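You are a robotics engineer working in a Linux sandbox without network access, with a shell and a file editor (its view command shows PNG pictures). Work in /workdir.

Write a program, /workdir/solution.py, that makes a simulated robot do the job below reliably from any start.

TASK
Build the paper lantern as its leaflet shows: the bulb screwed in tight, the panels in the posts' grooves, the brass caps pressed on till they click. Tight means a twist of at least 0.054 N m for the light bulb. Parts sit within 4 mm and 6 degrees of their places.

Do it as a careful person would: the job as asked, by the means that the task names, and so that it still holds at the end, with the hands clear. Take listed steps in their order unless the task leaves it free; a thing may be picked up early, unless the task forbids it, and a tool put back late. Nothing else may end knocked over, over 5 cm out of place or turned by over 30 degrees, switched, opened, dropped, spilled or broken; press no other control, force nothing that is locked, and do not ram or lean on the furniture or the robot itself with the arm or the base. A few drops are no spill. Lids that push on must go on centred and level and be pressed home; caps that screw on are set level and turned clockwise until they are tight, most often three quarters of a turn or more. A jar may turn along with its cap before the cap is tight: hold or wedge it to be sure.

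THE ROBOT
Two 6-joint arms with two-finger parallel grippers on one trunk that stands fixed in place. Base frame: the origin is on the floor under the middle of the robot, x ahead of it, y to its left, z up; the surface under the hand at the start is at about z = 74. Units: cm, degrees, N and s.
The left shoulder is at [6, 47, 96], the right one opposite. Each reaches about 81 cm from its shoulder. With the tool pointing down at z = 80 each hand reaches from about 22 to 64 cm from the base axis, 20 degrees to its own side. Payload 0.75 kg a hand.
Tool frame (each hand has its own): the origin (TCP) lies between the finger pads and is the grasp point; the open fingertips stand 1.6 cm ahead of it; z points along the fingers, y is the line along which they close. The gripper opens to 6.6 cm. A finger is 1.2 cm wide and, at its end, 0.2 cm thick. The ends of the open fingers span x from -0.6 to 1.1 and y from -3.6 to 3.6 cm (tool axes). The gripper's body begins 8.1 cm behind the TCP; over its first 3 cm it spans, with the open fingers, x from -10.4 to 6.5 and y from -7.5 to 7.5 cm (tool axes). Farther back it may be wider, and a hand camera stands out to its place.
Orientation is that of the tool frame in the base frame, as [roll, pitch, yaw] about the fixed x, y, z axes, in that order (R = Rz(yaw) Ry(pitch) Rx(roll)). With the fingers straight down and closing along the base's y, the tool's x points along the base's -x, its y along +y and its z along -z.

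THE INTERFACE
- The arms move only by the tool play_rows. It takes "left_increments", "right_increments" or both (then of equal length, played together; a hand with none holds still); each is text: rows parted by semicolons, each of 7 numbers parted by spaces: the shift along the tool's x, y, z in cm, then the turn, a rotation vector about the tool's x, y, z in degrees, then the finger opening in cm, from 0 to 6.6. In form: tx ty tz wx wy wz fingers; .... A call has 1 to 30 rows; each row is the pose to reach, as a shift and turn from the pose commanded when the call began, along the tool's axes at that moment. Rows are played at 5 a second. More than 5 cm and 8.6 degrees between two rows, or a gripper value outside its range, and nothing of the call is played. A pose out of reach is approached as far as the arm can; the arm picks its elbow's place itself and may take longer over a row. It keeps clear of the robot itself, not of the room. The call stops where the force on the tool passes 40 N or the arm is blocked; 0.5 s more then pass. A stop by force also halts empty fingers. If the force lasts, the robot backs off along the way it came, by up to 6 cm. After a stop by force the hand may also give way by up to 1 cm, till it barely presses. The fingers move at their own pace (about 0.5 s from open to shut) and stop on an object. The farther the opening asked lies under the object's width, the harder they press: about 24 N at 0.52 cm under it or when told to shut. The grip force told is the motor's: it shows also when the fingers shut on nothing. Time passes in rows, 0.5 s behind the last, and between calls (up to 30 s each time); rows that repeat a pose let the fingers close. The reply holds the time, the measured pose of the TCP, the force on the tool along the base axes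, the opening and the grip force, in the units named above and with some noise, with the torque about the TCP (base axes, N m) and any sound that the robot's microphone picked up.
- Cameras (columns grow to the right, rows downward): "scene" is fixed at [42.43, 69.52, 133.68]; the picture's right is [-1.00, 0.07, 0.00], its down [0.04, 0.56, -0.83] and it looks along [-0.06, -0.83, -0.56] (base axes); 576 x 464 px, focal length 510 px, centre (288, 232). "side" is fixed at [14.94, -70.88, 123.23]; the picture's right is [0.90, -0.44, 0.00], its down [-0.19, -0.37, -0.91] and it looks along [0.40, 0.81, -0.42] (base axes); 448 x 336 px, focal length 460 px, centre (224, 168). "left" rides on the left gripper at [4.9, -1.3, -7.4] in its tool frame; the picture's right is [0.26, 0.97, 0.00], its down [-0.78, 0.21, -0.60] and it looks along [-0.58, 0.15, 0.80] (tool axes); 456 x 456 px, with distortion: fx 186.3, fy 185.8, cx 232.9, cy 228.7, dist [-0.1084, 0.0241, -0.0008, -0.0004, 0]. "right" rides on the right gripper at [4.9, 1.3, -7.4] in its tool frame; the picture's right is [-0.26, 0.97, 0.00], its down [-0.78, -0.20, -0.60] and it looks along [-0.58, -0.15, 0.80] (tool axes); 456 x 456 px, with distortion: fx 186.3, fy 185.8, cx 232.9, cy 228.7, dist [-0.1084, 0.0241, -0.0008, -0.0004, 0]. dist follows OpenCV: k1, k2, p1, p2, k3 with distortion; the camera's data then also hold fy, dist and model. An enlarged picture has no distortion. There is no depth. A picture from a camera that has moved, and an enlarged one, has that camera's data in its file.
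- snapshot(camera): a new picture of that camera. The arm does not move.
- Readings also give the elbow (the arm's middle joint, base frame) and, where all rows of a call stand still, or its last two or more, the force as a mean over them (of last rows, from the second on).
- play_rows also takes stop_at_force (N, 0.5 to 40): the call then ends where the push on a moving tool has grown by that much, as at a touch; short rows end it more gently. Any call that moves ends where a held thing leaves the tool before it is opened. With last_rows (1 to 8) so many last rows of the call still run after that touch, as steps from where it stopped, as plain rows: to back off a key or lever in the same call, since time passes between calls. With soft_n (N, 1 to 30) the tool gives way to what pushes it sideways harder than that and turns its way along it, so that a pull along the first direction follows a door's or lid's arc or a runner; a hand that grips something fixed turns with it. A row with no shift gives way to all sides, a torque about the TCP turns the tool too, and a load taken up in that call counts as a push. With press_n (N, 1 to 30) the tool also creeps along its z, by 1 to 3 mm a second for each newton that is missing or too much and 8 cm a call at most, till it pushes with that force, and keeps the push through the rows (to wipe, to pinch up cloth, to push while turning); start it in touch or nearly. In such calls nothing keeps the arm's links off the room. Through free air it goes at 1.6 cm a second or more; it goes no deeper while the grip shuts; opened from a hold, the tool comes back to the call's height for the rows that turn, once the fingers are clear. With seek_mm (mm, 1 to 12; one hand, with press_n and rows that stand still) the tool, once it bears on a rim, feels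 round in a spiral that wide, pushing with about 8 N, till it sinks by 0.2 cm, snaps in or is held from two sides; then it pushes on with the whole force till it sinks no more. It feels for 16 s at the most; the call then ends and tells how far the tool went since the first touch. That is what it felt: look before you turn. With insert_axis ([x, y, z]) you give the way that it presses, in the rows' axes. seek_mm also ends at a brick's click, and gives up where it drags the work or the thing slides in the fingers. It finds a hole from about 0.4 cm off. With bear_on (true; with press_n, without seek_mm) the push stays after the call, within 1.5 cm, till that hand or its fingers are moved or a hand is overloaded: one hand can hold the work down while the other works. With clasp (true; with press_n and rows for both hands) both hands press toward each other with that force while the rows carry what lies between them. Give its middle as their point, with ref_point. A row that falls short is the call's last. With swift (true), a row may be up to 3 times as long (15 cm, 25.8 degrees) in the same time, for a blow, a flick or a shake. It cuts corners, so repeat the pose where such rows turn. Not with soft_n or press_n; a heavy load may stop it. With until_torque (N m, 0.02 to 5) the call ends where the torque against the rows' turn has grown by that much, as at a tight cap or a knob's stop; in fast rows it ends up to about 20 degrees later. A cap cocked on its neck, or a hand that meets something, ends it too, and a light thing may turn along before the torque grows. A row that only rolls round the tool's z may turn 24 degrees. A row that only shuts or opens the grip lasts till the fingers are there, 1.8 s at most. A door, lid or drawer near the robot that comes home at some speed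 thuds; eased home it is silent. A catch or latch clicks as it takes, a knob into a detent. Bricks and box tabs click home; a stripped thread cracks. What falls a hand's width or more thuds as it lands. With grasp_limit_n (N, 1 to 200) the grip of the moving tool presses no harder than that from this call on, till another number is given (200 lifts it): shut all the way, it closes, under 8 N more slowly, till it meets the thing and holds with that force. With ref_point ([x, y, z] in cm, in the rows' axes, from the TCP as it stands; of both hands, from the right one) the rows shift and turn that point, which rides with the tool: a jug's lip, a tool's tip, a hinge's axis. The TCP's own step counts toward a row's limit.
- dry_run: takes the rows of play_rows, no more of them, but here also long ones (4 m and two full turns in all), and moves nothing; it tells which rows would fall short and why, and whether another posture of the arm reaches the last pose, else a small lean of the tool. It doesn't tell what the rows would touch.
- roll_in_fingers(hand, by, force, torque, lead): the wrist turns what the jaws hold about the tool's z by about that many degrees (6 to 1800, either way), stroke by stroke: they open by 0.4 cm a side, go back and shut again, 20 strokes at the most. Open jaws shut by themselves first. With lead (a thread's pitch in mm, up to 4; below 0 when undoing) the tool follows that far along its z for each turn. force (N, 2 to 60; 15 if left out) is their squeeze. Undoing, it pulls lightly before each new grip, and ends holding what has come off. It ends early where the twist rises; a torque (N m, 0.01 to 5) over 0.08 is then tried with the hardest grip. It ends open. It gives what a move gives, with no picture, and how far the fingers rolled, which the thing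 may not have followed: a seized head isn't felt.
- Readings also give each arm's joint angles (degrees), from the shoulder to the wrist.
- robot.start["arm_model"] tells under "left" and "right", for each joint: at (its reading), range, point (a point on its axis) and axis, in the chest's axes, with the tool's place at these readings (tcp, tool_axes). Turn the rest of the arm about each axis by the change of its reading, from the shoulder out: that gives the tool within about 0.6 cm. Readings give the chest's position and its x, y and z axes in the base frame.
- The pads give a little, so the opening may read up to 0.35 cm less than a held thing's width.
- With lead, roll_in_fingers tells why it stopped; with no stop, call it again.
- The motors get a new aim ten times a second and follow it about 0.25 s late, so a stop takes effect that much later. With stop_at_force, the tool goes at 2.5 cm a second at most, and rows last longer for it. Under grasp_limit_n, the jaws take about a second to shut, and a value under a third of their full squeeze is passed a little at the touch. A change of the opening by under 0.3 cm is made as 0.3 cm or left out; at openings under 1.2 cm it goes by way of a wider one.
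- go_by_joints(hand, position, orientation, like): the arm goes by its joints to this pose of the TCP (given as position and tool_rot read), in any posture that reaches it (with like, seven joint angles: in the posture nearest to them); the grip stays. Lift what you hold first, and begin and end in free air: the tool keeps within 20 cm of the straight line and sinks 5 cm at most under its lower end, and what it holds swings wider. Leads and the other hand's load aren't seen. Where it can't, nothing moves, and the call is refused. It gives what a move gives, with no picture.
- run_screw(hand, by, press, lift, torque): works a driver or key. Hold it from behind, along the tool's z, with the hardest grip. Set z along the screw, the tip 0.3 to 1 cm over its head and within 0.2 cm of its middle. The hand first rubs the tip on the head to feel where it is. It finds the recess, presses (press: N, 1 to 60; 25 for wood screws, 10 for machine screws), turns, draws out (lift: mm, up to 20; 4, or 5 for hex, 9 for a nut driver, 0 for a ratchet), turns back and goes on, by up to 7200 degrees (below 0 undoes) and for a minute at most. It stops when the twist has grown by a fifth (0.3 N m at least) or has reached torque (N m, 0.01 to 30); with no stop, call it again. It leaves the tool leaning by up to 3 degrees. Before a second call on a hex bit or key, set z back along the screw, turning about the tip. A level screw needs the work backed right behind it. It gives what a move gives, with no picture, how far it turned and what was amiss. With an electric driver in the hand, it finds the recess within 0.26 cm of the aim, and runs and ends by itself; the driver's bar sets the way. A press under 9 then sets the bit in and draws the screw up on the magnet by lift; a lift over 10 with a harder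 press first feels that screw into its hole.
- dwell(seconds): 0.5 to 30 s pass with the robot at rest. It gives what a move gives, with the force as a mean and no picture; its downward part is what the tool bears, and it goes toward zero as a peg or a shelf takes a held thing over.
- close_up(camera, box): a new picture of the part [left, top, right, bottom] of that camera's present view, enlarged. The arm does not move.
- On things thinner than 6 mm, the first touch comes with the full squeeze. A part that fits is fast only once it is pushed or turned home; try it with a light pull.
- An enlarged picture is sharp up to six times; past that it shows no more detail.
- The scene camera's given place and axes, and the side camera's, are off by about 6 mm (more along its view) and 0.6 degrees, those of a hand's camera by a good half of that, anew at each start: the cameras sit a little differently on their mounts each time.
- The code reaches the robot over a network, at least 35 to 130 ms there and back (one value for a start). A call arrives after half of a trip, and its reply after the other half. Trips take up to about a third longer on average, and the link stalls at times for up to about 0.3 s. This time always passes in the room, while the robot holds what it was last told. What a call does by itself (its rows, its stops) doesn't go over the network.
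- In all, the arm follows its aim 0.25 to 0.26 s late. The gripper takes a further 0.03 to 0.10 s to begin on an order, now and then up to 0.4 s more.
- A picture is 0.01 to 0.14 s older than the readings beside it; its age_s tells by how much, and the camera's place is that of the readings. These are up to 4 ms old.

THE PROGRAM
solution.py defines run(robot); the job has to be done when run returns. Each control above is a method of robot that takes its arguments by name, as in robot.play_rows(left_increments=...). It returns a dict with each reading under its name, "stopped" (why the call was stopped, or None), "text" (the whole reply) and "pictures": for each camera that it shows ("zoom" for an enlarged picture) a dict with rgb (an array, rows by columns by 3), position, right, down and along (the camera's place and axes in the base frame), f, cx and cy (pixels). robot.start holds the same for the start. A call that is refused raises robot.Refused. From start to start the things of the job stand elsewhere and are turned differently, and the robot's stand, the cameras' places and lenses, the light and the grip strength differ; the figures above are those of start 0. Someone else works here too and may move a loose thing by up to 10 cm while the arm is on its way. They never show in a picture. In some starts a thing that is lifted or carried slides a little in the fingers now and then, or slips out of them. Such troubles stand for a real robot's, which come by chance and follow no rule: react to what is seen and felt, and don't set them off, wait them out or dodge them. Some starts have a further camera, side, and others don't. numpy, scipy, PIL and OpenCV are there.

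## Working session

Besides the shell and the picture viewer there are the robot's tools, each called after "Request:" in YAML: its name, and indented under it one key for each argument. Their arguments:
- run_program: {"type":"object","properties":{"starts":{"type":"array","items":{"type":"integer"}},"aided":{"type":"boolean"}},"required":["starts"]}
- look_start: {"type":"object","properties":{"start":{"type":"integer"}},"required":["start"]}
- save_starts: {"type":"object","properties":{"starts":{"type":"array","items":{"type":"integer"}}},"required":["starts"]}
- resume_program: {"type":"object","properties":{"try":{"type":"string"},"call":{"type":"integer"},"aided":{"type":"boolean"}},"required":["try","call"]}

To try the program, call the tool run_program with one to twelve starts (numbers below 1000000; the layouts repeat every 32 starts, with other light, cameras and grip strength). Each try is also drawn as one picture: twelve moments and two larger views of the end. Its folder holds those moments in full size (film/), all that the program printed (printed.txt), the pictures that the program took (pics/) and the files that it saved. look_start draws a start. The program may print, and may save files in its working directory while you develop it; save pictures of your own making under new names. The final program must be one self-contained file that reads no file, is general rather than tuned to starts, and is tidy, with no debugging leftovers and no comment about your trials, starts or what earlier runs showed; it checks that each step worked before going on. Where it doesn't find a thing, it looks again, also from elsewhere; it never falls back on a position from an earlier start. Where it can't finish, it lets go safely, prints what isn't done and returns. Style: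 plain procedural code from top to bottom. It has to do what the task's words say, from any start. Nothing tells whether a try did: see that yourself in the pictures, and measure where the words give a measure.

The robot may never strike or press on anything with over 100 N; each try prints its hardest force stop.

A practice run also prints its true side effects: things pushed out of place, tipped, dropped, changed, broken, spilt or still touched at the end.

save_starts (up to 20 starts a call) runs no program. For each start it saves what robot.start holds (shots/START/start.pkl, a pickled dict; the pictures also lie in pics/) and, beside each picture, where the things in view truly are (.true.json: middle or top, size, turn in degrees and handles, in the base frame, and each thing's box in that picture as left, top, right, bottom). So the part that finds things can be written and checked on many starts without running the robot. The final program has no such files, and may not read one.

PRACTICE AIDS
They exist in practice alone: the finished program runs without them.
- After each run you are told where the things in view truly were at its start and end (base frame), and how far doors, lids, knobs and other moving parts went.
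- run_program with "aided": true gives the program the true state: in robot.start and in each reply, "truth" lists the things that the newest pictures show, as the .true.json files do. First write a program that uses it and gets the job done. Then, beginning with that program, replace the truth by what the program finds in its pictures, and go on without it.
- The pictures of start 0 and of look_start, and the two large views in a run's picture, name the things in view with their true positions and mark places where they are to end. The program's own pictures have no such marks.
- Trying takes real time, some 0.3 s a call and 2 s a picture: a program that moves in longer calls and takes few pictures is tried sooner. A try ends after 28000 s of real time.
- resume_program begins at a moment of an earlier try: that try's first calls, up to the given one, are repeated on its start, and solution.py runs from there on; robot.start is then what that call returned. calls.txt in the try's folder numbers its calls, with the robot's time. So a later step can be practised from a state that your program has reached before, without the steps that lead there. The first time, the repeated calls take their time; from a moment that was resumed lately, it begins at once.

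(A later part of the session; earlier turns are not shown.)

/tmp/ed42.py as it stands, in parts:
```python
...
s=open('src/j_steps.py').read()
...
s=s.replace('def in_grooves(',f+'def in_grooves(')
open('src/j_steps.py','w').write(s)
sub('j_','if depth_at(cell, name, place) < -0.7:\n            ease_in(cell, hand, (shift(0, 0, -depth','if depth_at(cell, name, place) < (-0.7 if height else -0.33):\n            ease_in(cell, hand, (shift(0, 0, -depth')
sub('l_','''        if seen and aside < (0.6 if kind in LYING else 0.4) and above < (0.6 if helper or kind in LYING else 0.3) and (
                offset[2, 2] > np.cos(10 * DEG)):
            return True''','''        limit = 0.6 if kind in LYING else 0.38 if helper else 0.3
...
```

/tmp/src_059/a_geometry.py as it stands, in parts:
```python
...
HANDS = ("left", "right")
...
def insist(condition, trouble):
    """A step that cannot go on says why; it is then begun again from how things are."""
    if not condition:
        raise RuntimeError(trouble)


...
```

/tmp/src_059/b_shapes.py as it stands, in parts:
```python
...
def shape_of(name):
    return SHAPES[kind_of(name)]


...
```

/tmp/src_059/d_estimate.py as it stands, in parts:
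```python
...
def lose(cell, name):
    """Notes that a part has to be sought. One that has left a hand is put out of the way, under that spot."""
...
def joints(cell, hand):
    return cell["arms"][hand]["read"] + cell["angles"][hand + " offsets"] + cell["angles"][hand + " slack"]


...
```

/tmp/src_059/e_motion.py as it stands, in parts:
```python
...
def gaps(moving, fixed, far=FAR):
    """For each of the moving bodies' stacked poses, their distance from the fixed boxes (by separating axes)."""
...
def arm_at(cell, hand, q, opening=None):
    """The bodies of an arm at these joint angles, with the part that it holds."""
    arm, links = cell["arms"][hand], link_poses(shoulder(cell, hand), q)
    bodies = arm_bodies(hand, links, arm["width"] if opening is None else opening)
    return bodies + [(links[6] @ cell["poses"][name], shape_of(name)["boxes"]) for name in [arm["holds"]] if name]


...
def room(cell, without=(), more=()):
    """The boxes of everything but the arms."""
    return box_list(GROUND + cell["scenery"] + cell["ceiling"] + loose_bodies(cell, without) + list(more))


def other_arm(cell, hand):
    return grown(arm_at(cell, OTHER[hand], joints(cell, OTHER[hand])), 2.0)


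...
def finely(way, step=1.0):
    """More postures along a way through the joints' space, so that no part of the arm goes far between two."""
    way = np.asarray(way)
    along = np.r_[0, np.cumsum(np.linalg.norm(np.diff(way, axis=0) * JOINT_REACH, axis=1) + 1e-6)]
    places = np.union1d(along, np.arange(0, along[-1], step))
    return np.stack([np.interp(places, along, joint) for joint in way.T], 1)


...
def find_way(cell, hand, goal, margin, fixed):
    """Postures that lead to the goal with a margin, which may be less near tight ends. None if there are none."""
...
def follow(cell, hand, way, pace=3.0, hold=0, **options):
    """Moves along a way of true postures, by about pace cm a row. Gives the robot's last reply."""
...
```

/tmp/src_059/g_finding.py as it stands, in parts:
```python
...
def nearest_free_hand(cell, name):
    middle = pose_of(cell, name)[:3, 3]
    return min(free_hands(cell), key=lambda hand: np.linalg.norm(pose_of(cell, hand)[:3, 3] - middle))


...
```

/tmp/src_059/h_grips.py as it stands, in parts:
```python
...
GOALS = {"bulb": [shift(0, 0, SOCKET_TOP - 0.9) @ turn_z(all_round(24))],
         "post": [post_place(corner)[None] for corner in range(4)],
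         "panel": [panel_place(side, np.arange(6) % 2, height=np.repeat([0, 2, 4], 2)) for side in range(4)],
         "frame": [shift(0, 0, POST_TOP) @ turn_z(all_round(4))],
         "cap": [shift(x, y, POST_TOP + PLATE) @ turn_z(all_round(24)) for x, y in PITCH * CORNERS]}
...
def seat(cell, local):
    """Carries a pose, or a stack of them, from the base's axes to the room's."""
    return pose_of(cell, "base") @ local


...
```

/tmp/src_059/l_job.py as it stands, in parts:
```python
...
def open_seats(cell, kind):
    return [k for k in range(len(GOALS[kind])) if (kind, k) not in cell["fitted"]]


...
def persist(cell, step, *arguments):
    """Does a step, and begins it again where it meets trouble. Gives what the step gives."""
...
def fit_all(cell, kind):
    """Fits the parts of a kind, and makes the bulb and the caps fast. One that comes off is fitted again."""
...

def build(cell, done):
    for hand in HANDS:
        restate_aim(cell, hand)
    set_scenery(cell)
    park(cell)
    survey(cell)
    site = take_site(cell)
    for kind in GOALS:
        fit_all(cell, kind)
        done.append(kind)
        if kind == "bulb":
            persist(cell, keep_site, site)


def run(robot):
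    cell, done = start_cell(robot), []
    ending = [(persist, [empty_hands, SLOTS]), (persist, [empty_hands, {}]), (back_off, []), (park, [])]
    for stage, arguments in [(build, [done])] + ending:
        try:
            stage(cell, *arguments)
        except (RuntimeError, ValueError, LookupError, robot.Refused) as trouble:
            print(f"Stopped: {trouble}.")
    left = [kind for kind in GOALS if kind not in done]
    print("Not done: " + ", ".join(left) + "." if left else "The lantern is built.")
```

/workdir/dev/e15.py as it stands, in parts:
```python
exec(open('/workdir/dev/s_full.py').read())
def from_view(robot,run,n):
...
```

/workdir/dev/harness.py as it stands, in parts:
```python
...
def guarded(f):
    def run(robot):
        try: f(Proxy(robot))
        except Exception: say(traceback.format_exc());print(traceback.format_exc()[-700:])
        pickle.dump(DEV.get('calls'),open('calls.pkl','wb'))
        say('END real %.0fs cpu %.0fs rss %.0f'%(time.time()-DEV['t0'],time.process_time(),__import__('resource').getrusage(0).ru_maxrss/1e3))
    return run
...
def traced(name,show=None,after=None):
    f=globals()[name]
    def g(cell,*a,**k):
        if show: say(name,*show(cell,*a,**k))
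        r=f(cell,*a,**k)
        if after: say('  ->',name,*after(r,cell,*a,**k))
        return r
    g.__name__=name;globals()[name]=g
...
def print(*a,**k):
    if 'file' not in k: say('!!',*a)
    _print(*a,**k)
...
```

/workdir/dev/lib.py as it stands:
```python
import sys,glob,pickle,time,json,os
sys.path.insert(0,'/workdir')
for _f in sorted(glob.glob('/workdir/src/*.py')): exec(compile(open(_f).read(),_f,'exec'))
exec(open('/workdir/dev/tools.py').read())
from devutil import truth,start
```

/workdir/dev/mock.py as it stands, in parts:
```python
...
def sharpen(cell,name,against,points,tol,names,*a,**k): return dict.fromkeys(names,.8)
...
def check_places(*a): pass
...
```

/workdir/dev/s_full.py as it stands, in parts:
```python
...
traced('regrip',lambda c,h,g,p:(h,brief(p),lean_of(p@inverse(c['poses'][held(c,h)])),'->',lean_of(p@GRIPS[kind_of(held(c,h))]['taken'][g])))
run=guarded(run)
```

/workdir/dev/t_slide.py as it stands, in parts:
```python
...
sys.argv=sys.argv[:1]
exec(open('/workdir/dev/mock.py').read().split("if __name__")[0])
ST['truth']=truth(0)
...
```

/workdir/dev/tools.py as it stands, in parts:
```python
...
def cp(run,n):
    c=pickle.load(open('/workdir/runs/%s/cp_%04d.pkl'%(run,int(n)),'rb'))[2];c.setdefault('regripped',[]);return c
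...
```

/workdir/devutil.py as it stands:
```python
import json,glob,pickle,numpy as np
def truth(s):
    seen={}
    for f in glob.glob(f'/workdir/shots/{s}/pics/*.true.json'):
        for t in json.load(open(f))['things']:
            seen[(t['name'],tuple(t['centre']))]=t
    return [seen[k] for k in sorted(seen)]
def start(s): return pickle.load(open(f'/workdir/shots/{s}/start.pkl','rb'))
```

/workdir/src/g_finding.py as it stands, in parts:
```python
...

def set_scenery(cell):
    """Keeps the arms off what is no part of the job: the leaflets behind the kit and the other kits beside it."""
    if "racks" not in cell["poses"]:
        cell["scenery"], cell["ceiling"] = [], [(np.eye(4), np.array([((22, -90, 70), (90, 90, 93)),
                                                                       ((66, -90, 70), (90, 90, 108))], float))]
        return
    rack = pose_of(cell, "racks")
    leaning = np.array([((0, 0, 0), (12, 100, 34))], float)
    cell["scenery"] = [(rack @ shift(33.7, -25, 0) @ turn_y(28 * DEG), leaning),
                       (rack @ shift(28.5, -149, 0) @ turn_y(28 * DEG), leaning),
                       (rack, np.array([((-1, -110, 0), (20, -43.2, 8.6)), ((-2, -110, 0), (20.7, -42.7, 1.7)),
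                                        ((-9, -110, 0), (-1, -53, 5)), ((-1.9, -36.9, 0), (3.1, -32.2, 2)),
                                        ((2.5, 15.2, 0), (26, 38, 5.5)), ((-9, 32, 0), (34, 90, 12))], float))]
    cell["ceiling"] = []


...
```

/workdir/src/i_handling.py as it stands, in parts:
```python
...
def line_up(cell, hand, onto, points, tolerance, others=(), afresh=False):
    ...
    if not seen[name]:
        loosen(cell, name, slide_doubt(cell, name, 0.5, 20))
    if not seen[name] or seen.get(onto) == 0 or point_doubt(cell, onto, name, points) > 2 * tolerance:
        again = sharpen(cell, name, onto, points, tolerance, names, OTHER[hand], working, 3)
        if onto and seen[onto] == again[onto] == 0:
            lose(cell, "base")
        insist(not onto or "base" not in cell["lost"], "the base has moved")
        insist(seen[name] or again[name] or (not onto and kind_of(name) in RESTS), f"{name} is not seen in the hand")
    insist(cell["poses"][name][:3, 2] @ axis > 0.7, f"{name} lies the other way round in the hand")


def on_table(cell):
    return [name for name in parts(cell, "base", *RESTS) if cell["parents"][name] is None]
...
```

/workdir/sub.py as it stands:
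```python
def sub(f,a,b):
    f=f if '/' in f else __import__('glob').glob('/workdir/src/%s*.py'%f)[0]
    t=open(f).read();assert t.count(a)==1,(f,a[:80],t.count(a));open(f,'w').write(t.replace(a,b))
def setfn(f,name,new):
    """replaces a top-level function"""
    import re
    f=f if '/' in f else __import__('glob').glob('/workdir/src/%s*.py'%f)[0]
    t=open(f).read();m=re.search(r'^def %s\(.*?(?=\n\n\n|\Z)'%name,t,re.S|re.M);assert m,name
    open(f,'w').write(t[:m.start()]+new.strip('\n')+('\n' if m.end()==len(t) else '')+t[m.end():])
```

```bash
cd /workdir && cat build.py; cat dev/trace.py 2>/dev/null | head -80; ls dev | tr '\n' ' '; cat mockall; cat lg
```

```text
"""build.py            -> final solution.py
build.py dev/x.py ..  -> development build with the harness and these scripts appended"""
import sys,glob
text=''.join(open(f).read() for f in sorted(glob.glob('/workdir/src/*.py')))
if len(sys.argv)>1:
    text+='\n'+''.join(open(f).read()+'\n' for f in ['/workdir/dev/tools.py','/workdir/dev/harness.py']+sys.argv[1:])
compile(text,'solution.py','exec');open('/workdir/solution.py','w').write(text);print(len(text.splitlines()),'lines')
a_geometry_old.py aims.py c_edges_old.py calls.py cl.py dims.py e1.py e10.py e11.py e12.py e13.py e14.py e15.py e2.py e3.py e4.py e5.py e6.py e7.py e8.py e9.py harness.py kin0.py lag.py lib.py mm.py mock.py mv.py post_stats.py pv.py s_full.py s_l1.py s_l2.py s_latch.py s_survey.py shapes0.py solution_037.py t1.py t2.py t3.py t4.py t5.py t6.py t7.py t_axial.py t_axial2.py t_axial3.py t_cap45.py t_capz.py t_cont.py t_detect.py t_exam.py t_fing.py t_flip.py t_fric.py t_latch.py t_leaf.py t_near.py t_panel.py t_path.py t_plan.py t_post_mortem.py t_racks.py t_relay.py t_site.py t_slide.py t_slide2.py t_take.py t_touch.py t_tries.py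 tools.py v0.py #!/bin/bash
# mockall a b c ... : runs the mock on two cores
cd /workdir; printf '%s\n' "$@" | V=1 OMP_NUM_THREADS=1 xargs -P2 -n1 python3 dev/mock.py 2>&1 | sed -E 's/(!! Trouble: [^.]*\. )\1+/\1x /g' | sort -n
#!/bin/bash
# lg RUN [see] : the log of a run, without the ordinary sightings
for f in /workdir/runs/$1*/log.txt; do echo "== $f"; if [ -n "$2" ]; then cat $f; else awk '!/   see /||/REJECTED|WIDER/' $f; fi | sed 's/np.float64//g' | cut -c1-230; done
```

```bash
cd /workdir && cat dev/harness.py | cut -c1-260; ./lg 059_start178 see | sed -n '/set_panel/,$p' | head -40; ls runs | grep -E '^05[39]' | tr '\n' ' '; df -h /workdir | tail -1
```

```text
import re,traceback
DEV={'n':0,'t':0,'log':None,'views':0,'t0':time.time(),'last':None,'cell':None}
def say(*a):
    if DEV['log'] is None: DEV['log']=open('log.txt','w');os.makedirs('views',exist_ok=True)
    print('[%d %.0fs]'%(DEV['n'],DEV['t']),*[('%.2f'%x if isinstance(x,float) else x) for x in a],file=DEV['log'],flush=True)
class Proxy:
    def __init__(s,robot): s.r=robot;s.start=robot.start;s.Refused=robot.Refused
    def __getattr__(s,k):
        def call(**kw):
            try: r=getattr(s.r,k)(**kw)
            except s.Refused as e: say('REFUSED',k,str(e)[:300]);raise
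            DEV['n']+=1;DEV['t']=r.get('time_s',DEV['t']);DEV['last']=r
            if k not in('close_up','snapshot'): DEV.setdefault('calls',[]).append((DEV['n'],k,kw,{a:b for a,b in r.items() if a not in('pictures','text','truth')}))
            extra=[l for l in r['text'].splitlines() if not re.match(r'(stops so far|time_s|left_|right_|chest|left joints|right joints|left joints allow)',l) and l.strip() and 'joints allow' not in l]
            if (k not in('close_up','snapshot') and (r['stopped'] or extra)) or 'heard' in r['text']: say('   reply',k,(' | '.join(extra) or r['stopped'])[:300])
            return r
        return call
def bare(cell): return dict(copy_of(cell),robot=None,lenses={k:{a:b for a,b in v.items() if a in('camera','dist','focal','centre','size')} for k,v in cell['lenses'].items()})
def checkpoint(cell,label):
    pickle.dump((DEV['n'],label,bare(cell)),open('cp_%04d.pkl'%DEV['n'],'wb'));say('CHECKPOINT',label)
def restore(robot,path):
    n,label,cell=pickle.load(open(path,'rb'));DEV['n']=n;cell['robot']=robot;cell.setdefault('rested',{});note(cell,robot.start)
    for h in HANDS:
        a=cell['arms'][h];a.setdefault('lift',0)
        if 'goal' not in a: a['goal']=joints(cell,h);a['trim']=np.zeros(6)
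    return cell
_take_view=take_view
def take_view(cell,camera,points):
    v=_take_view(cell,camera,points);v['id']=DEV['n'];v['fits']=[]
    if DEV['log'] is None: say('')
    c=bare(cell);c['doubt']=c['doubt'].astype(np.float32) if 0 else c['doubt'][:6*len(c['slots']),:6*len(c['slots'])]
    pickle.dump((c,v),open('views/%04d.pkl'%v['id'],'wb'));Image.fromarray(v['rgb']).save('views/%04d.jpg'%v['id'],quality=88);return v
_match_shape=match_shape
def match_shape(view,shape,pose,spread,screens=()):
    f=_match_shape(view,shape,pose,spread,screens);DEV.setdefault('fits',[]).append((pose,f));return f
_measure=measure
def measure(cell,view,name,leeway=None,*a,**k):
    if sys._getframe(1).f_code.co_name=='check_ends':
        DEV['fits']=[];q=_measure(cell,view,name,leeway,*a,**k)
        if a and q and q>.6: say('   ends',name,'turned q%.2f'%q)
        return q
    DEV['fits']=[];q=_measure(cell,view,name,leeway,**k);F=DEV['fits'];wide=bool(q and len(F)>1 and F[1][1] and F[1][1]['quality']==q);pose,f=F[int(wide)]
    if 'id' in view:
        if f:
            say('   see',view['id'],view['camera'].split()[0],name,'q%.2f n%d s%.0f'%(f['quality'],f['count'],f['surprise']),('WIDER' if wide else '') if q else 'REJECTED',f['twist'][:3],(f['twist'][3:]/DEG).round(1))
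            view['fits'].append((pose@from_twist(f['twist']),f));Image.fromarray(draw(view,view['fits'])).save('views/%04d.jpg'%view['id'],quality=88)
        else: say('   see',view['id'],view['camera'].split()[0],name,'hidden')
    return q
def Q(q): return {k:v and round(float(v),2) for k,v in q.items()}
def brief(T): return '%s yaw %.1f tilt %.1f'%(T[:3,3],heading(T[:3,0] if abs(T[2,2])>.7 else T[:3,2])/DEG,np.arccos(np.clip(T[2,2],-1,1))/DEG)
def guarded(f):
    def run(robot):
        try: f(Proxy(robot))
        except Exception: say(traceback.format_exc());print(traceback.format_exc()[-700:])
        pickle.dump(DEV.get('calls'),open('calls.pkl','wb'))
        say('END real %.0fs cpu %.0fs rss %.0f'%(time.time()-DEV['t0'],time.process_time(),__import__('resource').getrusage(0).ru_maxrss/1e3))
    return run
import sys;sys.path.insert(0,'/workdir')
from devutil import truth as saved_truth,start as saved_start
def which_start(robot):
    for s in range(32):
        if os.path.exists(f'/workdir/shots/{s}') and np.allclose(saved_start(s)['pictures']['scene']['position'],robot.start['pictures']['scene']['position'],atol=.02): return s

def lean_of(T): return 'lean %d az %d'%(round(np.arccos(min(1,-T[2,2]))/DEG*(1 if T[2,0]<=0 else -1)),round(heading(T[:3,2])/DEG))
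def rel(cell,name,place):
    t=to_twist(inverse(place)@pose_of(cell,name));return 'mm %s deg %s'%((t[:3]*10).round(1),(t[3:]/DEG).round(1))
def photo(cell,camera,points,r=1): return take_view(cell,camera+' camera',round_about(points,r))

def traced(name,show=None,after=None):
    f=globals()[name]
    def g(cell,*a,**k):
        if show: say(name,*show(cell,*a,**k))
        r=f(cell,*a,**k)
        if after: say('  ->',name,*after(r,cell,*a,**k))
        return r
    g.__name__=name;globals()[name]=g
def held(cell,h): return cell['arms'][h]['holds']
traced('pick_up',lambda c,h,n,g,*a:(h,n,lean_of(pose_of(c,n)@GRIPS[kind_of(n)]['taken'][g]),'at',GRIPS[kind_of(n)]['held'][g][:3,3],brief(pose_of(c,n))),lambda r,c,h,*a:('width',c['arms'][h]['width']))
traced('put_down',lambda c,h,p:(h,brief(p)))
traced('let_go',lambda c,h,*a:(h,held(c,h),brief(pose_of(c,held(c,h))),lean_of(pose_of(c,h))))
traced('hover',None,lambda r,c,h,p,*a,**k:(rel(c,held(c,h),p),))
traced('ease_in',None,lambda r,c,h,*s,**k:(rel(c,held(c,h),s[-1][0]),'F',s[-1][1],'read',c['arms'][h]['force']))
traced('line_up',None,lambda r,c,h,onto,pts,*a,**k:(onto,'sd %.3f'%point_doubt(c,onto,held(c,h),pts),rel(c,held(c,h),pose_of(c,onto))))
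traced('in_grooves',None,lambda r,c,h,side:(r,[apply(inverse(pose_of(c,c['fitted']['post',k%4])),apply(pose_of(c,held(c,h)),PANEL_FEET))[:,:2].round(2).tolist() for k in (side,side+1)]))
traced('examine',None,lambda r,c,cam,n,g,spot:(cam,n,spot[:2],r,brief(pose_of(c,n)) if r else ''))
traced('choose_site',None,lambda r,c:(brief(r),'cpu %.0f'%time.process_time()))
traced('is_seated',None,lambda r,c,n,k:(n,k,r,rel(c,n,seat(c,GOALS[kind_of(n)][k][0])) if n in c['poses'] else ''))
traced('calibrate',None,lambda r,c,h,*a:(h,c['angles'][h+' offsets']/DEG,'sd',np.sqrt(np.diag(c['doubt'])[slot(c,h+' offsets')])/DEG))
traced('note_grooves',None,lambda r,c,v,n:(n,c['unread'].get(n,'read yaw %.0f'%(heading(pose_of(c,n)[:3,0])/DEG))))
traced('slide_base',lambda c,p:(brief(p[0]),'->',brief(p[-1])),lambda r,c,p:(brief(pose_of(c,'base')),))
traced('locate_racks',None,lambda r,c:(brief(pose_of(c,'racks')),))
_measure_slip=measure_slip
def measure_slip(cell,view,name):
    b=cell['poses'][name];q=_measure_slip(cell,view,name)
    if q:
        t=to_twist(inverse(b)@cell['poses'][name]);say('   see',view['id'],view['camera'].split()[0],name,'q%.2f SLIP'%q,t[:3],(t[3:]/DEG).round(1))
    return q
traced('lose',lambda c,n:(n,))
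traced('travel',None,None)
_persist=persist
def persist(cell,step,*a):
    say('=====',step.__name__,*[x if isinstance(x,str) else '' for x in a]);r=_persist(cell,step,*a)
    if step.__name__ in('fit_next','set_base','screw_bulb','press_caps'): checkpoint(cell,step.__name__+' '+str(len(cell['fitted'])))
    return r
_print=print
def print(*a,**k):
    if 'file' not in k: say('!!',*a)
    _print(*a,**k)
def layout_of(cell):
    b=pose_of(cell,'base')[:2,3];r=pose_of(cell,'racks')[:2,3]
    d={s:true_parts(saved_truth(s)) for s in range(32) if os.path.exists(f'/workdir/shots/{s}')}
    s=min(d,key=lambda s:np.linalg.norm(d[s]['base'][:2,3]-b)+np.linalg.norm(d[s]['post 1'][:2,3]+(0,7.8)-r)+abs(wrap(heading(d[s]['base'][:3,0])-heading(pose_of(cell,'base')[:3,0]),np.pi/2))*10)
    return s,d[s]
def compare(cell):
    s,P=layout_of(cell);out=['layout %d'%s]
    for n in KIT:
        if n not in cell['poses']: out.append(n+' MISSING');continue
        T=pose_of(cell,n);k=kind_of(n);m=lambda T:corners_of_shape(SHAPES[k],T).mean(0)
        U=min((P[o] for o in P if kind_of(o)==k),key=lambda U:np.linalg.norm(m(U)-m(T)));ax=2 if k in LYING else 0
        e=np.linalg.norm((m(U)-m(T))[:2]);a=wrap(heading(T[:3,ax])-heading(U[:3,ax]),{'base':np.pi/2,'frame':np.pi,'panel':np.pi}.get(k,2*np.pi))/DEG
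        out.append('%s %.1f/%.0f%s'%(n.replace(' ',''),e,a,'<<<' if e>1.2 or abs(a)>8 else ''))
    say('COMPARE',*out)
053_start147 053_start148 053_start149 053_start150 053_start151 053_start152 053_start153 053_start154 053_start155 053_start160 053_start161 053_start162 059_start156 059_start157 059_start158 059_start159 059_start171 059_start172 059_start173 059_start174 059_start175 059_start176 059_start177 059_start178 /dev/vda        252G   26G   57G  31% /
```

```bash
cd /workdir && cat > dev/t_posts_seen.py <<'E'
import glob,re,collections,sys
C=collections.Counter();ex=[];qs=[]
for f in sorted(sum([glob.glob('/workdir/runs/%s_*/log.txt'%r) for r in sys.argv[1:]],[])):
    stage=None;cur={}
    for l in open(f):
        m=re.search(r'===== fit_next (\w+)',l)
        if m: stage=m[1];cur={}
        if stage not in('panel','frame'): continue
        m=re.search(r'see (\d+) (\w+) (post \d) (hidden|q(\S+) n(\d+) s(\S+) ?(REJECTED)?)',l)
        if m: cur.setdefault(m[3],[]).append(None if m[4]=='hidden' else (0 if m[8] else float(m[5]),float(m[5]),int(m[6]),m[1],m[2]))
        if '-> line_up' in l:
            for p,v in cur.items():
                v=[x for x in v if x]
                k='hidden' if not v else 'rejected' if max(v)[0]==0 else 'seen'
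                C[stage,k]+=1
                if k=='seen': qs.append(max(v)[0])
                if k=='rejected': ex.append((f.split('/')[3],stage,p,[x[1:] for x in v]))
            cur={}
print(C);import numpy as np;print(np.percentile(qs,[1,5,25,50]))
for e in ex[:30]: print(e)
E
python3 dev/t_posts_seen.py 053 059
```

```text
Counter({('panel', 'seen'): 403, ('frame', 'seen'): 93, ('frame', 'hidden'): 2, ('panel', 'hidden'): 1, ('frame', 'rejected'): 1})
[0.51  0.6   0.7   0.785]
('059_start173', 'frame', 'post 3', [(0.4, 27, '474', 'scene')])
```

```bash
cd /workdir && cat > /tmp/ed.py <<'E'
from sub import *
setfn('e_','travel','''def opening_point(cell, hand, way, opening):
    """The index on a way at which the fingers best go to an opening, so that they catch and push nothing."""
    widths, fixed = np.linspace(cell["arms"][hand]["width"], opening, 4), room(cell)
    risks = np.array([(1 - gaps(arm_at(cell, hand, way, width), fixed, 1.0)) ** 2 for width in widths])
    waiting = np.r_[0, np.cumsum(risks[0] - risks[-1])[:-1]]
    return np.argmin(waiting + 5 * (risks.max(0) - risks[0]))


def travel(cell, hand, goal, pace=3.0, opening=None, **options):
    """Goes to a posture round all that is known. Tells whether the hand got there."""
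    for margin in (2.5, 1.6, 1.0):
        way = find_way(cell, hand, goal, margin, room(cell, more=other_arm(cell, hand)))
        if way is not None:
            way, pace = finely(way), pace * min(1, margin / 2)
            k = 0 if opening is None else opening_point(cell, hand, way, opening)
            if k and follow(cell, hand, way[:k + 1], pace)["stopped"]:
                return False
            return not follow(cell, hand, way[k:], pace, opening=opening, **options)["stopped"]
    return False
''')
E
PYTHONPATH=/workdir python3 /tmp/ed.py && grep -n "LOOKALIKES\b" src/g_finding.py | head -3; grep -n "^BACK\|BACK *[,=]" src/h_grips.py | head -3; grep -n "travel(" src/*.py | grep -v joint_travel | cut -c1-160
cat > dev/t_catch.py <<'E'
exec(open('/workdir/dev/lib.py').read())
import re
for d in sorted(glob.glob('/workdir/runs/05[39]_*')):
    L=open(d+'/log.txt').read()
    out=[]
    for k in (5,9):
        n=re.search(r'\[(\d+) \d+s\] CHECKPOINT fit_next %d'%k,L)[1]
        c=cp(os.path.basename(d),n)
        g=[[gaps(arm_at(c,h,joints(c,h)[None],w),room(c))[0] for w in (None,1.65)] for h in HANDS]
        out.append(np.round(min(g,key=lambda x:x[1]),2))
    print(os.path.basename(d),*out)
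E
python3 dev/t_catch.py
```

```text
8:LOOKALIKES = {"racks": ["racks"], "base": ["frame"], "frame": ["base"], "bulb": ["base", "panel"], "cap": ["cap"],
101:    known = [(pose_of(cell, name), shape_of(name)["boxes"]) for name in parts(cell, *LOOKALIKES[kind])
354:            insist(kind_of(name) in LOOKALIKES and not (find_parts(cell, [name], spot, 5) and find_parts(cell, [name])),
7:BACK, SPARE, LIFT = 4.5, 0.9, 4.5
src/e_motion.py:248:def travel(cell, hand, goal, pace=3.0, opening=None, **options):
src/e_motion.py:265:        travel(cell, OTHER[hand], PARKED[OTHER[hand]])
src/f_looking.py:206:    return travel(cell, hand, q, hold=1, opening=6.6)
src/i_handling.py:16:    insist(travel(cell, hand, q, **options) or (
src/i_handling.py:17:        travel(cell, OTHER[hand], PARKED[OTHER[hand]]) and travel(cell, hand, q, **options)), "no free way")
src/l_job.py:11:        travel(cell, hand, PARKED[hand], opening=None if cell["arms"][hand]["holds"] else 6.6)
src/l_job.py:28:        travel(cell, hand, PARKED[hand])
053_start147 [ 0.93 -0.15] [0.95 0.43]
053_start148 [ 0.8  -0.09] [0.79 0.27]
053_start149 [1.08 0.4 ] [0.75 0.38]
053_start150 [1.44 0.99] [0.92 0.41]
053_start151 [1.   0.29] [1.02 0.78]
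053_start152 [1.05 0.28] [0.92 0.4 ]
053_start153 [ 0.9  -0.17] [0.93 0.43]
053_start154 [0.97 0.29] [0.96 0.44]
053_start155 [1.08 0.01] [0.93 0.47]
053_start160 [ 1.08 -0.  ] [0.9  0.56]
053_start161 [ 0.82 -0.03] [1.31 1.31]
053_start162 [0.92 0.06] [0.92 0.41]
059_start156 [1.01 0.48] [0.41 0.23]
059_start157 [0.91 0.1 ] [0.93 0.42]
059_start158 [ 1.06 -0.02] [0.95 0.46]
059_start159 [ 0.71 -0.38] [1.2 1.2]
059_start171 [1.02 0.22] [0.9  0.38]
059_start172 [0.94 0.16] [0.88 0.37]
059_start173 [1.   0.14] [0.89 0.38]
059_start174 [0.9  0.47] [0.64 0.12]
059_start175 [0.85 0.34] [1.16 1.16]
059_start176 [0.86 0.51] [0.97 0.45]
059_start177 [ 1.02 -0.05] [1.6 1.6]
059_start178 [1.04 0.03] [3.38 3.38]
```

```bash
cd /workdir && sed -n 1,12p src/g_finding.py | cut -c1-140; sed -n 205,274p src/g_finding.py; cat sub.py
```

```text
# ---------------------------------------------------------------- finding the parts: by colour, then by edges

KIT = ["base", "bulb", "frame"] + [f"{kind} {k}" for kind in ("post", "panel", "cap") for k in (1, 2, 3, 4)]
DARK, ORANGE, BRASS, PALE, WHITE = range(5)
LEAST_MERIT = {"racks": 0.72, "base": 0.8, "frame": 0.8, "bulb": 0.8, "post": 0.8, "cap": 0.92}
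LOOKALIKES = {"racks": ["racks"], "base": ["frame"], "frame": ["base"], "bulb": ["base", "panel"], "cap": ["cap"],
              "post": ["post", "panel"]}
LYING = {"cap": shift(-1.35, 0, 0.85) @ turn_y(90 * DEG), "bulb": shift(-3.6, 0, 0.8) @ turn_y(79 * DEG)}


    return missing


def in_sight(cell, camera, points, name=None):
    """Which points, of the room or within a part, a camera sees, and not from too far."""
    pose = pose_of(cell, camera)
    seen = apply(inverse(pose), points)
    lens = cell["lenses"][camera]
    sighted = inside_picture(lens, seen, 20) & (np.linalg.norm(seen, axis=1) < lens["focal"][0] / 3.6)
    for body, boxes in screens(cell, camera, name):
        sighted &= ~blocked(apply(inverse(body), points), apply(inverse(body), pose[:3, 3]), boxes)
    return sighted


def bench(cell):
    """The places on the table where a part of the kit may be."""
    if "racks" in cell["poses"]:
        return apply(pose_of(cell, "racks"), grid_points(np.arange(-9, 42, 0.5), np.arange(-49, 28, 0.5), [0]))
    return grid_points(np.arange(23, 72, 0.5), np.arange(-62, 48, 0.5), [TABLE])


def fixed_cameras(cell):
    return [camera for camera in cell["lenses"] if camera.split()[0] not in HANDS]


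def free_hands(cell):
    return [hand for hand in HANDS if not cell["arms"][hand]["holds"]]


def outlooks(cell, point, distances, margin, count):
    """Pairs of a free hand and a posture from which it sees a point."""
    return [(hand, q) for hand in free_hands(cell) for q in viewpoints(cell, hand, point, distances, margin, (), count)]


def nearest_free_hand(cell, name):
    middle = pose_of(cell, name)[:3, 3]
    return min(free_hands(cell), key=lambda hand: np.linalg.norm(pose_of(cell, hand)[:3, 3] - middle))


def find_parts(cell, missing, near=None, rounds=10):
    """Searches the table, or its part near a point, for parts. Gives those that were not found."""
    places = bench(cell)
    places = places if near is None else places[np.linalg.norm(places - near, axis=1) < 16]
    samples = cell["random"].permutation(places)[::20]
    samples = samples[free_places(cell, samples, 1, missing)] + Z
    unseen = np.ones(len(samples))
    cameras = fixed_cameras(cell) if near is None else sorted(cell["lenses"], key=lambda camera: np.linalg.norm(
        pose_of(cell, camera)[:3, 3] - near) / cell["lenses"][camera]["focal"][0])
    for turn in range((len(cameras) + rounds) * (len(samples) > 0)):
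        if not missing:
            break
        if turn < len(cameras):
            camera = cameras[turn]
        else:
            target = samples[cell["random"].choice(len(samples), p=unseen / unseen.sum())]
            options = outlooks(cell, target, (28, 48), 4, 20)
            if not options:
                continue
            hand, q = max(options, key=lambda option: unseen @ in_sight(
                imagine_at(cell, *option), option[0] + " camera", samples))
            if not go_look(cell, hand, q):
                continue
            camera = hand + " camera"
        sighted = in_sight(cell, camera, samples)
        if sighted.any():
            unseen[sighted] *= 0.15 if turn >= len(cameras) else 0.5
            missing = search_view(cell, camera, missing, places[cKDTree(samples[sighted]).query(places)[0] < 5])
    return missing


def sub(f,a,b):
    f=f if '/' in f else __import__('glob').glob('/workdir/src/%s*.py'%f)[0]
    t=open(f).read();assert t.count(a)==1,(f,a[:80],t.count(a));open(f,'w').write(t.replace(a,b))
def setfn(f,name,new):
    """replaces a top-level function"""
    import re
    f=f if '/' in f else __import__('glob').glob('/workdir/src/%s*.py'%f)[0]
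    t=open(f).read();m=re.search(r'^def %s\(.*?(?=\n\n\n|\Z)'%name,t,re.S|re.M);assert m,name
    open(f,'w').write(t[:m.start()]+new.strip('\n')+('\n' if m.end()==len(t) else '')+t[m.end():])
```

```bash
cd /workdir && cat > /tmp/ed.py <<'E'
from sub import *
sub('g_','''def set_scenery(cell):''','''def make_sure_of(cell, name, keep_off=()):
    """Looks whether a fitted part is still at its seat. If it seems not to be, a free hand looks from elsewhere."""
    parent, points, helper = cell["parents"][name], shape_of(name)["boxes"][0], nearest_free_hand(cell, name)
    if sharpen(cell, name, parent, points, 1.0, [parent, name], rounds=2)[name] == 0:
        if not sharpen(cell, name, parent, points, 0.001, [parent, name], helper, keep_off, 3, cell["lenses"])[name]:
            lose(cell, name)
            raise RuntimeError(f"{name} has left its seat")


def set_scenery(cell):''')
sub('i_','''    insist(cell["poses"][name][:3, 2] @ axis > 0.7, f"{name} lies the other way round in the hand")
''','''    insist(cell["poses"][name][:3, 2] @ axis > 0.7, f"{name} lies the other way round in the hand")
    for other in [other for other in others if not seen[other]]:
        make_sure_of(cell, other, working)
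''')
sub('l_','''def build(cell, done):''','''def inspect_lantern(cell):
    """Looks whether all the parts round the bulb are still there."""
    check_places(cell, ["base"])
    for name in [name for name in cell["fitted"].values() if name != "bulb"]:
        make_sure_of(cell, name)


def build(cell, done):''')
sub('l_','''            persist(cell, keep_site, site)
''','''            persist(cell, keep_site, site)
    persist(cell, inspect_lantern)
    if open_seats(cell, "cap"):
        done.remove("cap")
        fit_all(cell, "cap")
        done.append("cap")
''')
sub('l_','''    left = [kind for kind in GOALS if kind not in done]
''','''    left = [kind for kind in GOALS if kind not in done or open_seats(cell, kind) or kind in map(kind_of, cell["lost"])]
''')
E
PYTHONPATH=/workdir python3 /tmp/ed.py && sed -n '/^def fit_all/,$p' src/l_job.py; sed -n 1,60p dev/mock.py | cut -c1-200
```

```text
def fit_all(cell, kind):
    """Fits the parts of a kind, and makes the bulb and the caps fast. One that comes off is fitted again."""
    cell["snaps"] = 0
    for _ in range(len(GOALS[kind]) + 3):
        persist(cell, fit_next, kind)
        if kind in FASTENERS:
            persist(cell, FASTENERS[kind])
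        if kind == "cap" and not open_seats(cell, kind):
            park(cell)
            if cell["snaps"] < len(GOALS[kind]):
                persist(cell, press_caps)
        if not open_seats(cell, kind):
            return
    raise RuntimeError(f"a {kind} keeps coming off")


def inspect_lantern(cell):
    """Looks whether all the parts round the bulb are still there."""
    check_places(cell, ["base"])
    for name in [name for name in cell["fitted"].values() if name != "bulb"]:
        make_sure_of(cell, name)


def build(cell, done):
    for hand in HANDS:
        restate_aim(cell, hand)
    set_scenery(cell)
    park(cell)
    survey(cell)
    site = take_site(cell)
    for kind in GOALS:
        fit_all(cell, kind)
        done.append(kind)
        if kind == "bulb":
            persist(cell, keep_site, site)
    persist(cell, inspect_lantern)
    if open_seats(cell, "cap"):
        done.remove("cap")
        fit_all(cell, "cap")
        done.append("cap")


def run(robot):
    cell, done = start_cell(robot), []
    ending = [(persist, [empty_hands, SLOTS]), (persist, [empty_hands, {}]), (back_off, []), (park, [])]
    for stage, arguments in [(build, [done])] + ending:
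        try:
            stage(cell, *arguments)
        except (RuntimeError, ValueError, LookupError, robot.Refused) as trouble:
            print(f"Stopped: {trouble}.")
    left = [kind for kind in GOALS if kind not in done or open_seats(cell, kind) or kind in map(kind_of, cell["lost"])]
    print("Not done: " + ", ".join(left) + "." if left else "The lantern is built.")
# kinematic mock: ideal joints and perception; tests the planning of the whole job
exec(open('/workdir/dev/lib.py').read())
V=os.environ.get('V')
def lean_of(T): return round(np.arccos(min(1,-T[2,2]))/DEG*(1 if T[2,0]<=0 else -1)),round(heading(T[:3,2])/DEG)
LOG=[];ST={}
def restate_aim(cell,hand): cell['arms'][hand].update(trim=np.zeros(6),way=np.zeros(6),goal=joints(cell,hand),aim=joints(cell,hand))
def follow(cell,hand,way,pace=3,hold=0,opening=None,**k):
    arm=cell['arms'][hand];way=finely(way,.7)
    if opening is not None: arm['width']=arm['opening']=opening
    lim=np.minimum(way-(JOINT_RANGE[0]-DEG*np.array([10,10,8,10,8,8])),JOINT_RANGE[1]+DEG*np.array([10,3,5,10,5,8])-way)
    if lim.min()<0: LOG.append('LIMIT j%d %.0f'%(np.argmin(lim.min(0))+1,lim.min()/DEG))
    b=arm_bodies(hand,link_poses(shoulder(cell,hand),way),arm['width'])
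    g=gaps(b[:-2],room(cell,more=arm_at(cell,OTHER[hand],joints(cell,OTHER[hand])))).min()
    if g<.3: LOG.append('CLOSE %.1f in %s'%(g,sys._getframe(3).f_code.co_name))
    ST['len']=ST.get('len',0)+np.linalg.norm(np.diff(way,axis=0)*JOINT_REACH,axis=1).sum()
    arm['read']=way[-1];arm['goal']=arm['aim']=way[-1];return {'stopped':None}
def give(*a): return np.zeros(6)
def play(cell,hand,aims,opening=None,**k):
    arm=cell['arms'][hand]
    if opening is not None: arm['opening']=opening;arm['width']=opening or (3.3 if sys._getframe(2).f_code.co_name=='screw_bulb' else arm['width']-1.3 if arm['width']>2 else .4)
    return {hand+'_ft_torque':[0,0,.2],'stopped':None}
def sharpen(cell,name,against,points,tol,names,*a,**k): return dict.fromkeys(names,.8)
def point_doubt(*a): return 0
def check_places(*a): pass
def survey(cell): put_truth(cell,ST['truth'])
_pu=take_hold
def take_hold(cell,hand,name,g):
    LOG.append('%s:%s%s%s'%(hand[0].upper(),name,lean_of(pose_of(cell,name)@GRIPS[kind_of(name)]['taken'][g]),'*'*int(ease_of_taking(cell,hand,name)[g]<-15)));_pu(cell,hand,name,g)
_lg=let_go
def let_go(cell,hand,pose,c,parent=None):
    LOG[-1]+='>%s%s'%('' if parent else '[%.0f,%.0f]'%tuple(pose[:2,3]),lean_of(pose_of(cell,hand)));_lg(cell,hand,pose,c,parent)
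_push=push
def push(cell,hand,s,*a,**k):
    cell['snaps']+=s[-1][1][2]<-7;return _push(cell,hand,s,*a,**k)
def cap_gap(*a): return 0
def turn_bulb(cell,hand,stroke):
    cell['poses']['bulb']=shift(0,0,BULB_TIGHT);cell['arms'][hand]['width']=5.4
    if os.environ.get('TURN'):
        T=cell['poses']['base'];cell['poses']['base']=shift(-.5,-1.5,0)@T@turn_z(-25*DEG)
    return True
_is=is_seated
def is_seated(cell,name,k): return True
_cs=choose_site
def choose_site(cell):
    t=time.time();s=_cs(cell);LOG.append('SITE (%.1f,%.1f|%.0f) %.1f t%.0f'%(*s[:2,3],heading(s[:3,0])/DEG,sum(site_eases(cell,s,[])),time.time()-t));return s
_fs=screw_bulb
def screw_bulb(cell):
    over=shift(*apply(pose_of(cell,'bulb'),(0,0,5.7)));LOG.append('stroke %d'%(max(free_stroke(cell,h,over)[0] for h in HANDS)/DEG));_fs(cell)
_print=print
def print(*a): LOG.append('!! '+' '.join(map(str,a)))
if __name__=='__main__':
  for s in map(int,sys.argv[1:]):
    LOG.clear();ST.clear();ST['truth']=truth(s);t=time.time()
    try: run(Fake(start(s)))
    except Exception:
        import traceback;LOG.append('CRASH '+' / '.join(traceback.format_exc().splitlines()[-4:])[-300:])
    _print(s,'t%.0f len%.0f MB%.0f'%(time.time()-t,ST['len'],__import__('resource').getrusage(0).ru_maxrss/1e3),' '.join(l.replace(', ',',') for l in LOG if V or l[1]!=':' or '[' in l),flush=True)
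```

```bash
cd /workdir && cat > /tmp/ed.py <<'E'
from sub import *
sub('l_','''    persist(cell, inspect_lantern)
    if open_seats(cell, "cap"):
        done.remove("cap")
        fit_all(cell, "cap")
        done.append("cap")
''','')
sub('l_','''def inspect_lantern(cell):
    """Looks whether all the parts round the bulb are still there."""
    check_places(cell, ["base"])
    for name in [name for name in cell["fitted"].values() if name != "bulb"]:
        make_sure_of(cell, name)


''','')
sub('l_','''def fit_all(cell, kind):''','''def inspect_lantern(cell):
    """Looks whether all the parts round the bulb are still at their seats."""
    check_places(cell, ["base"])
    for name in [name for name in cell["fitted"].values() if name != "bulb"]:
        make_sure_of(cell, name)


def fit_all(cell, kind):''')
sub('l_','''                persist(cell, press_caps)
''','''                persist(cell, press_caps)
            persist(cell, inspect_lantern)
''')
E
PYTHONPATH=/workdir python3 /tmp/ed.py && cat >> dev/s_full.py <<'E'
E
python3 - <<'E'
t=open('/workdir/dev/s_full.py').read()
t=t.replace("run=guarded(run)","""traced('make_sure_of',lambda c,n,*a:(n,))
_op=opening_point
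def opening_point(c,h,way,o):
    k=_op(c,h,way,o)
    if k: say('  opening',h,'%.1f->%.1f'%(c['arms'][h]['width'],o),'at',k,'of',len(way))
    return k
run=guarded(run)""")
open('/workdir/dev/s_full.py','w').write(t)
t=open('/workdir/dev/mock.py').read()
t=t.replace("_print=print\n","""_op=opening_point
def opening_point(c,h,way,o):
    k=_op(c,h,way,o);ST.setdefault('k',[]).append('%d/%d'%(k,len(way)) if k else '0');return k
_print=print
""").replace("if V or l[1]!=':' or '[' in l),flush","if V or l[1]!=':' or '[' in l),'K',*ST.get('k',[]),flush")
open('/workdir/dev/mock.py','w').write(t)
E
./mockall 27 5 12 20 | cut -c1-900
```

```text
5 t102 len3412 MB821 SITE (45.5,8.5|0) -29.5 t24 L:base(0,-156)>[46,8](0,159) R:bulb(41,32)>[34,2](41,137) R:bulb(19,0)>(-60,75) L:post 3(30,0)>(30,0) L:post 2(30,180)>(30,0) L:post 4(30,-90)>(30,0) L:post 1(30,-90)>(30,-90) L:panel 3(-10,-90)>(-10,0) L:panel 4(-10,-90)>(-10,-90) L:panel 1(-40,-90)>(-40,0) L:panel 2(-40,-90)>(-40,-90) R:frame(60,3)>(60,90) R:cap 2(40,154)>(-50,75) L:cap 1(-20,-174)>(70,15) L:cap 3(-20,-44)>(70,-60) L:cap 4(50,-53)*>(-40,-105) !! The lantern is built. K 0 0 0 0 0 0 74/79 1/92 0 65/69 7/60 0 0 1/77 0 0 0 0 0 0 0 0 0 0 0 0 0
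12 t152 len3495 MB381 SITE (40.5,-1.5|0) -39.4 t104 R:cap 4(-40,114)>[39,-16](50,0) R:cap 2(-10,-9)>[41,-22](-10,180) R:base(30,45)>[41,-1](30,75) R:bulb(19,-79)>(-60,105) L:post 4(40,-90)>(40,0) L:post 3(50,-90)>(50,-90) L:post 2(30,180)>(30,0) L:post 1(30,-90)>(30,-90) L:panel 1(-20,-90)>(-20,-90) L:panel 4(-20,-90)>(-20,0) L:panel 2(50,-90)>(50,-90) L:panel 3(70,-90)>(70,0) R:frame(20,82)>(20,90) R:cap 4(-10,135)>(-10,30) R:cap 2(30,-180)>(-60,30) R:cap 1(0,-48)>[46,-22](0,69) R:cap 1(40,0)>(-50,120) L:cap 3(-30,-128)>(60,-120) !! The lantern is built. K 0 0 0 0 0 0 0 62/64 0 34/35 94/95 3/45 0 0 1/42 0 0 0 0 0 0 0 0 0 0 0 0 0 0
20 t126 len4094 MB630 SITE (36.5,-5.5|75) -51.3 t22 R:frame(-10,-137)>[60,-19](-10,60) R:bulb(1,71)>[45,-24](1,60) R:cap 2(0,-1)>[41,-19](0,5) R:cap 3(10,165)>[32,-24](10,0) R:cap 1(10,-14)>[30,-18](10,-90) R:base(30,30)>[37,-5](30,15) R:bulb(19,-120)>(-60,135) L:post 4(30,-90)>(30,-15) L:post 2(30,180)>(30,-15) L:post 3(30,180)>(30,-15) R:post 1(30,0)>(30,165) L:panel 4(-30,-90)>(-30,-105) L:panel 1(-30,90)>(-30,-15) L:panel 2(60,-90)>(60,-15) L:panel 3(-60,-90)>(-60,-105) R:frame(20,60)>(20,75) R:cap 2(30,-180)>(-60,105) L:cap 4(40,-50)>(-50,-15) R:cap 3(20,0)>(-70,30) R:cap 1(30,90)>(-60,75) !! The lantern is built. K 0 0 0 0 0 0 0 0 0 0 62/64 74/76 0 0 0 1/62 1/72 0 0 0 0 0 0 0 0 0 0 0 0 0 0
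27 t117 len3360 MB470 SITE (46.5,6.5|0) -23.0 t48 R:base(30,63)>[46,6](30,30) R:bulb(9,-73)>(-70,75) L:post 3(40,0)>(40,0) L:post 2(30,0)>(30,0) L:post 1(20,0)>(20,-90) L:post 4(20,90)>(20,90) L:panel 2(-10,90)>(-10,-90) L:panel 1(-20,-90)>(-20,0) L:panel 3(50,-90)>(50,-90) L:panel 4(50,-90)>(50,0) R:frame(10,74)>[51,-16](10,0) R:frame(50,0)>(50,90) R:cap 4(40,129)>(-50,75) L:cap 3(-30,179)>(60,-105) L:cap 2(-20,5)>(70,-75) R:cap 1(0,39)>[49,-18](0,-4) R:cap 1(40,-30)>(-50,30) !! The lantern is built. K 0 0 0 0 0 0 62/63 2/44 0 5/56 0 49/50 1/25 0 0 0 0 0 0 0 0 0 0 0 0 0 0 0
```

```bash
cd /workdir && python3 build.py dev/s_full.py && awk 'length>120' src/*.py | head; cp -r src /tmp/src_064
```

```text
3355 lines
```

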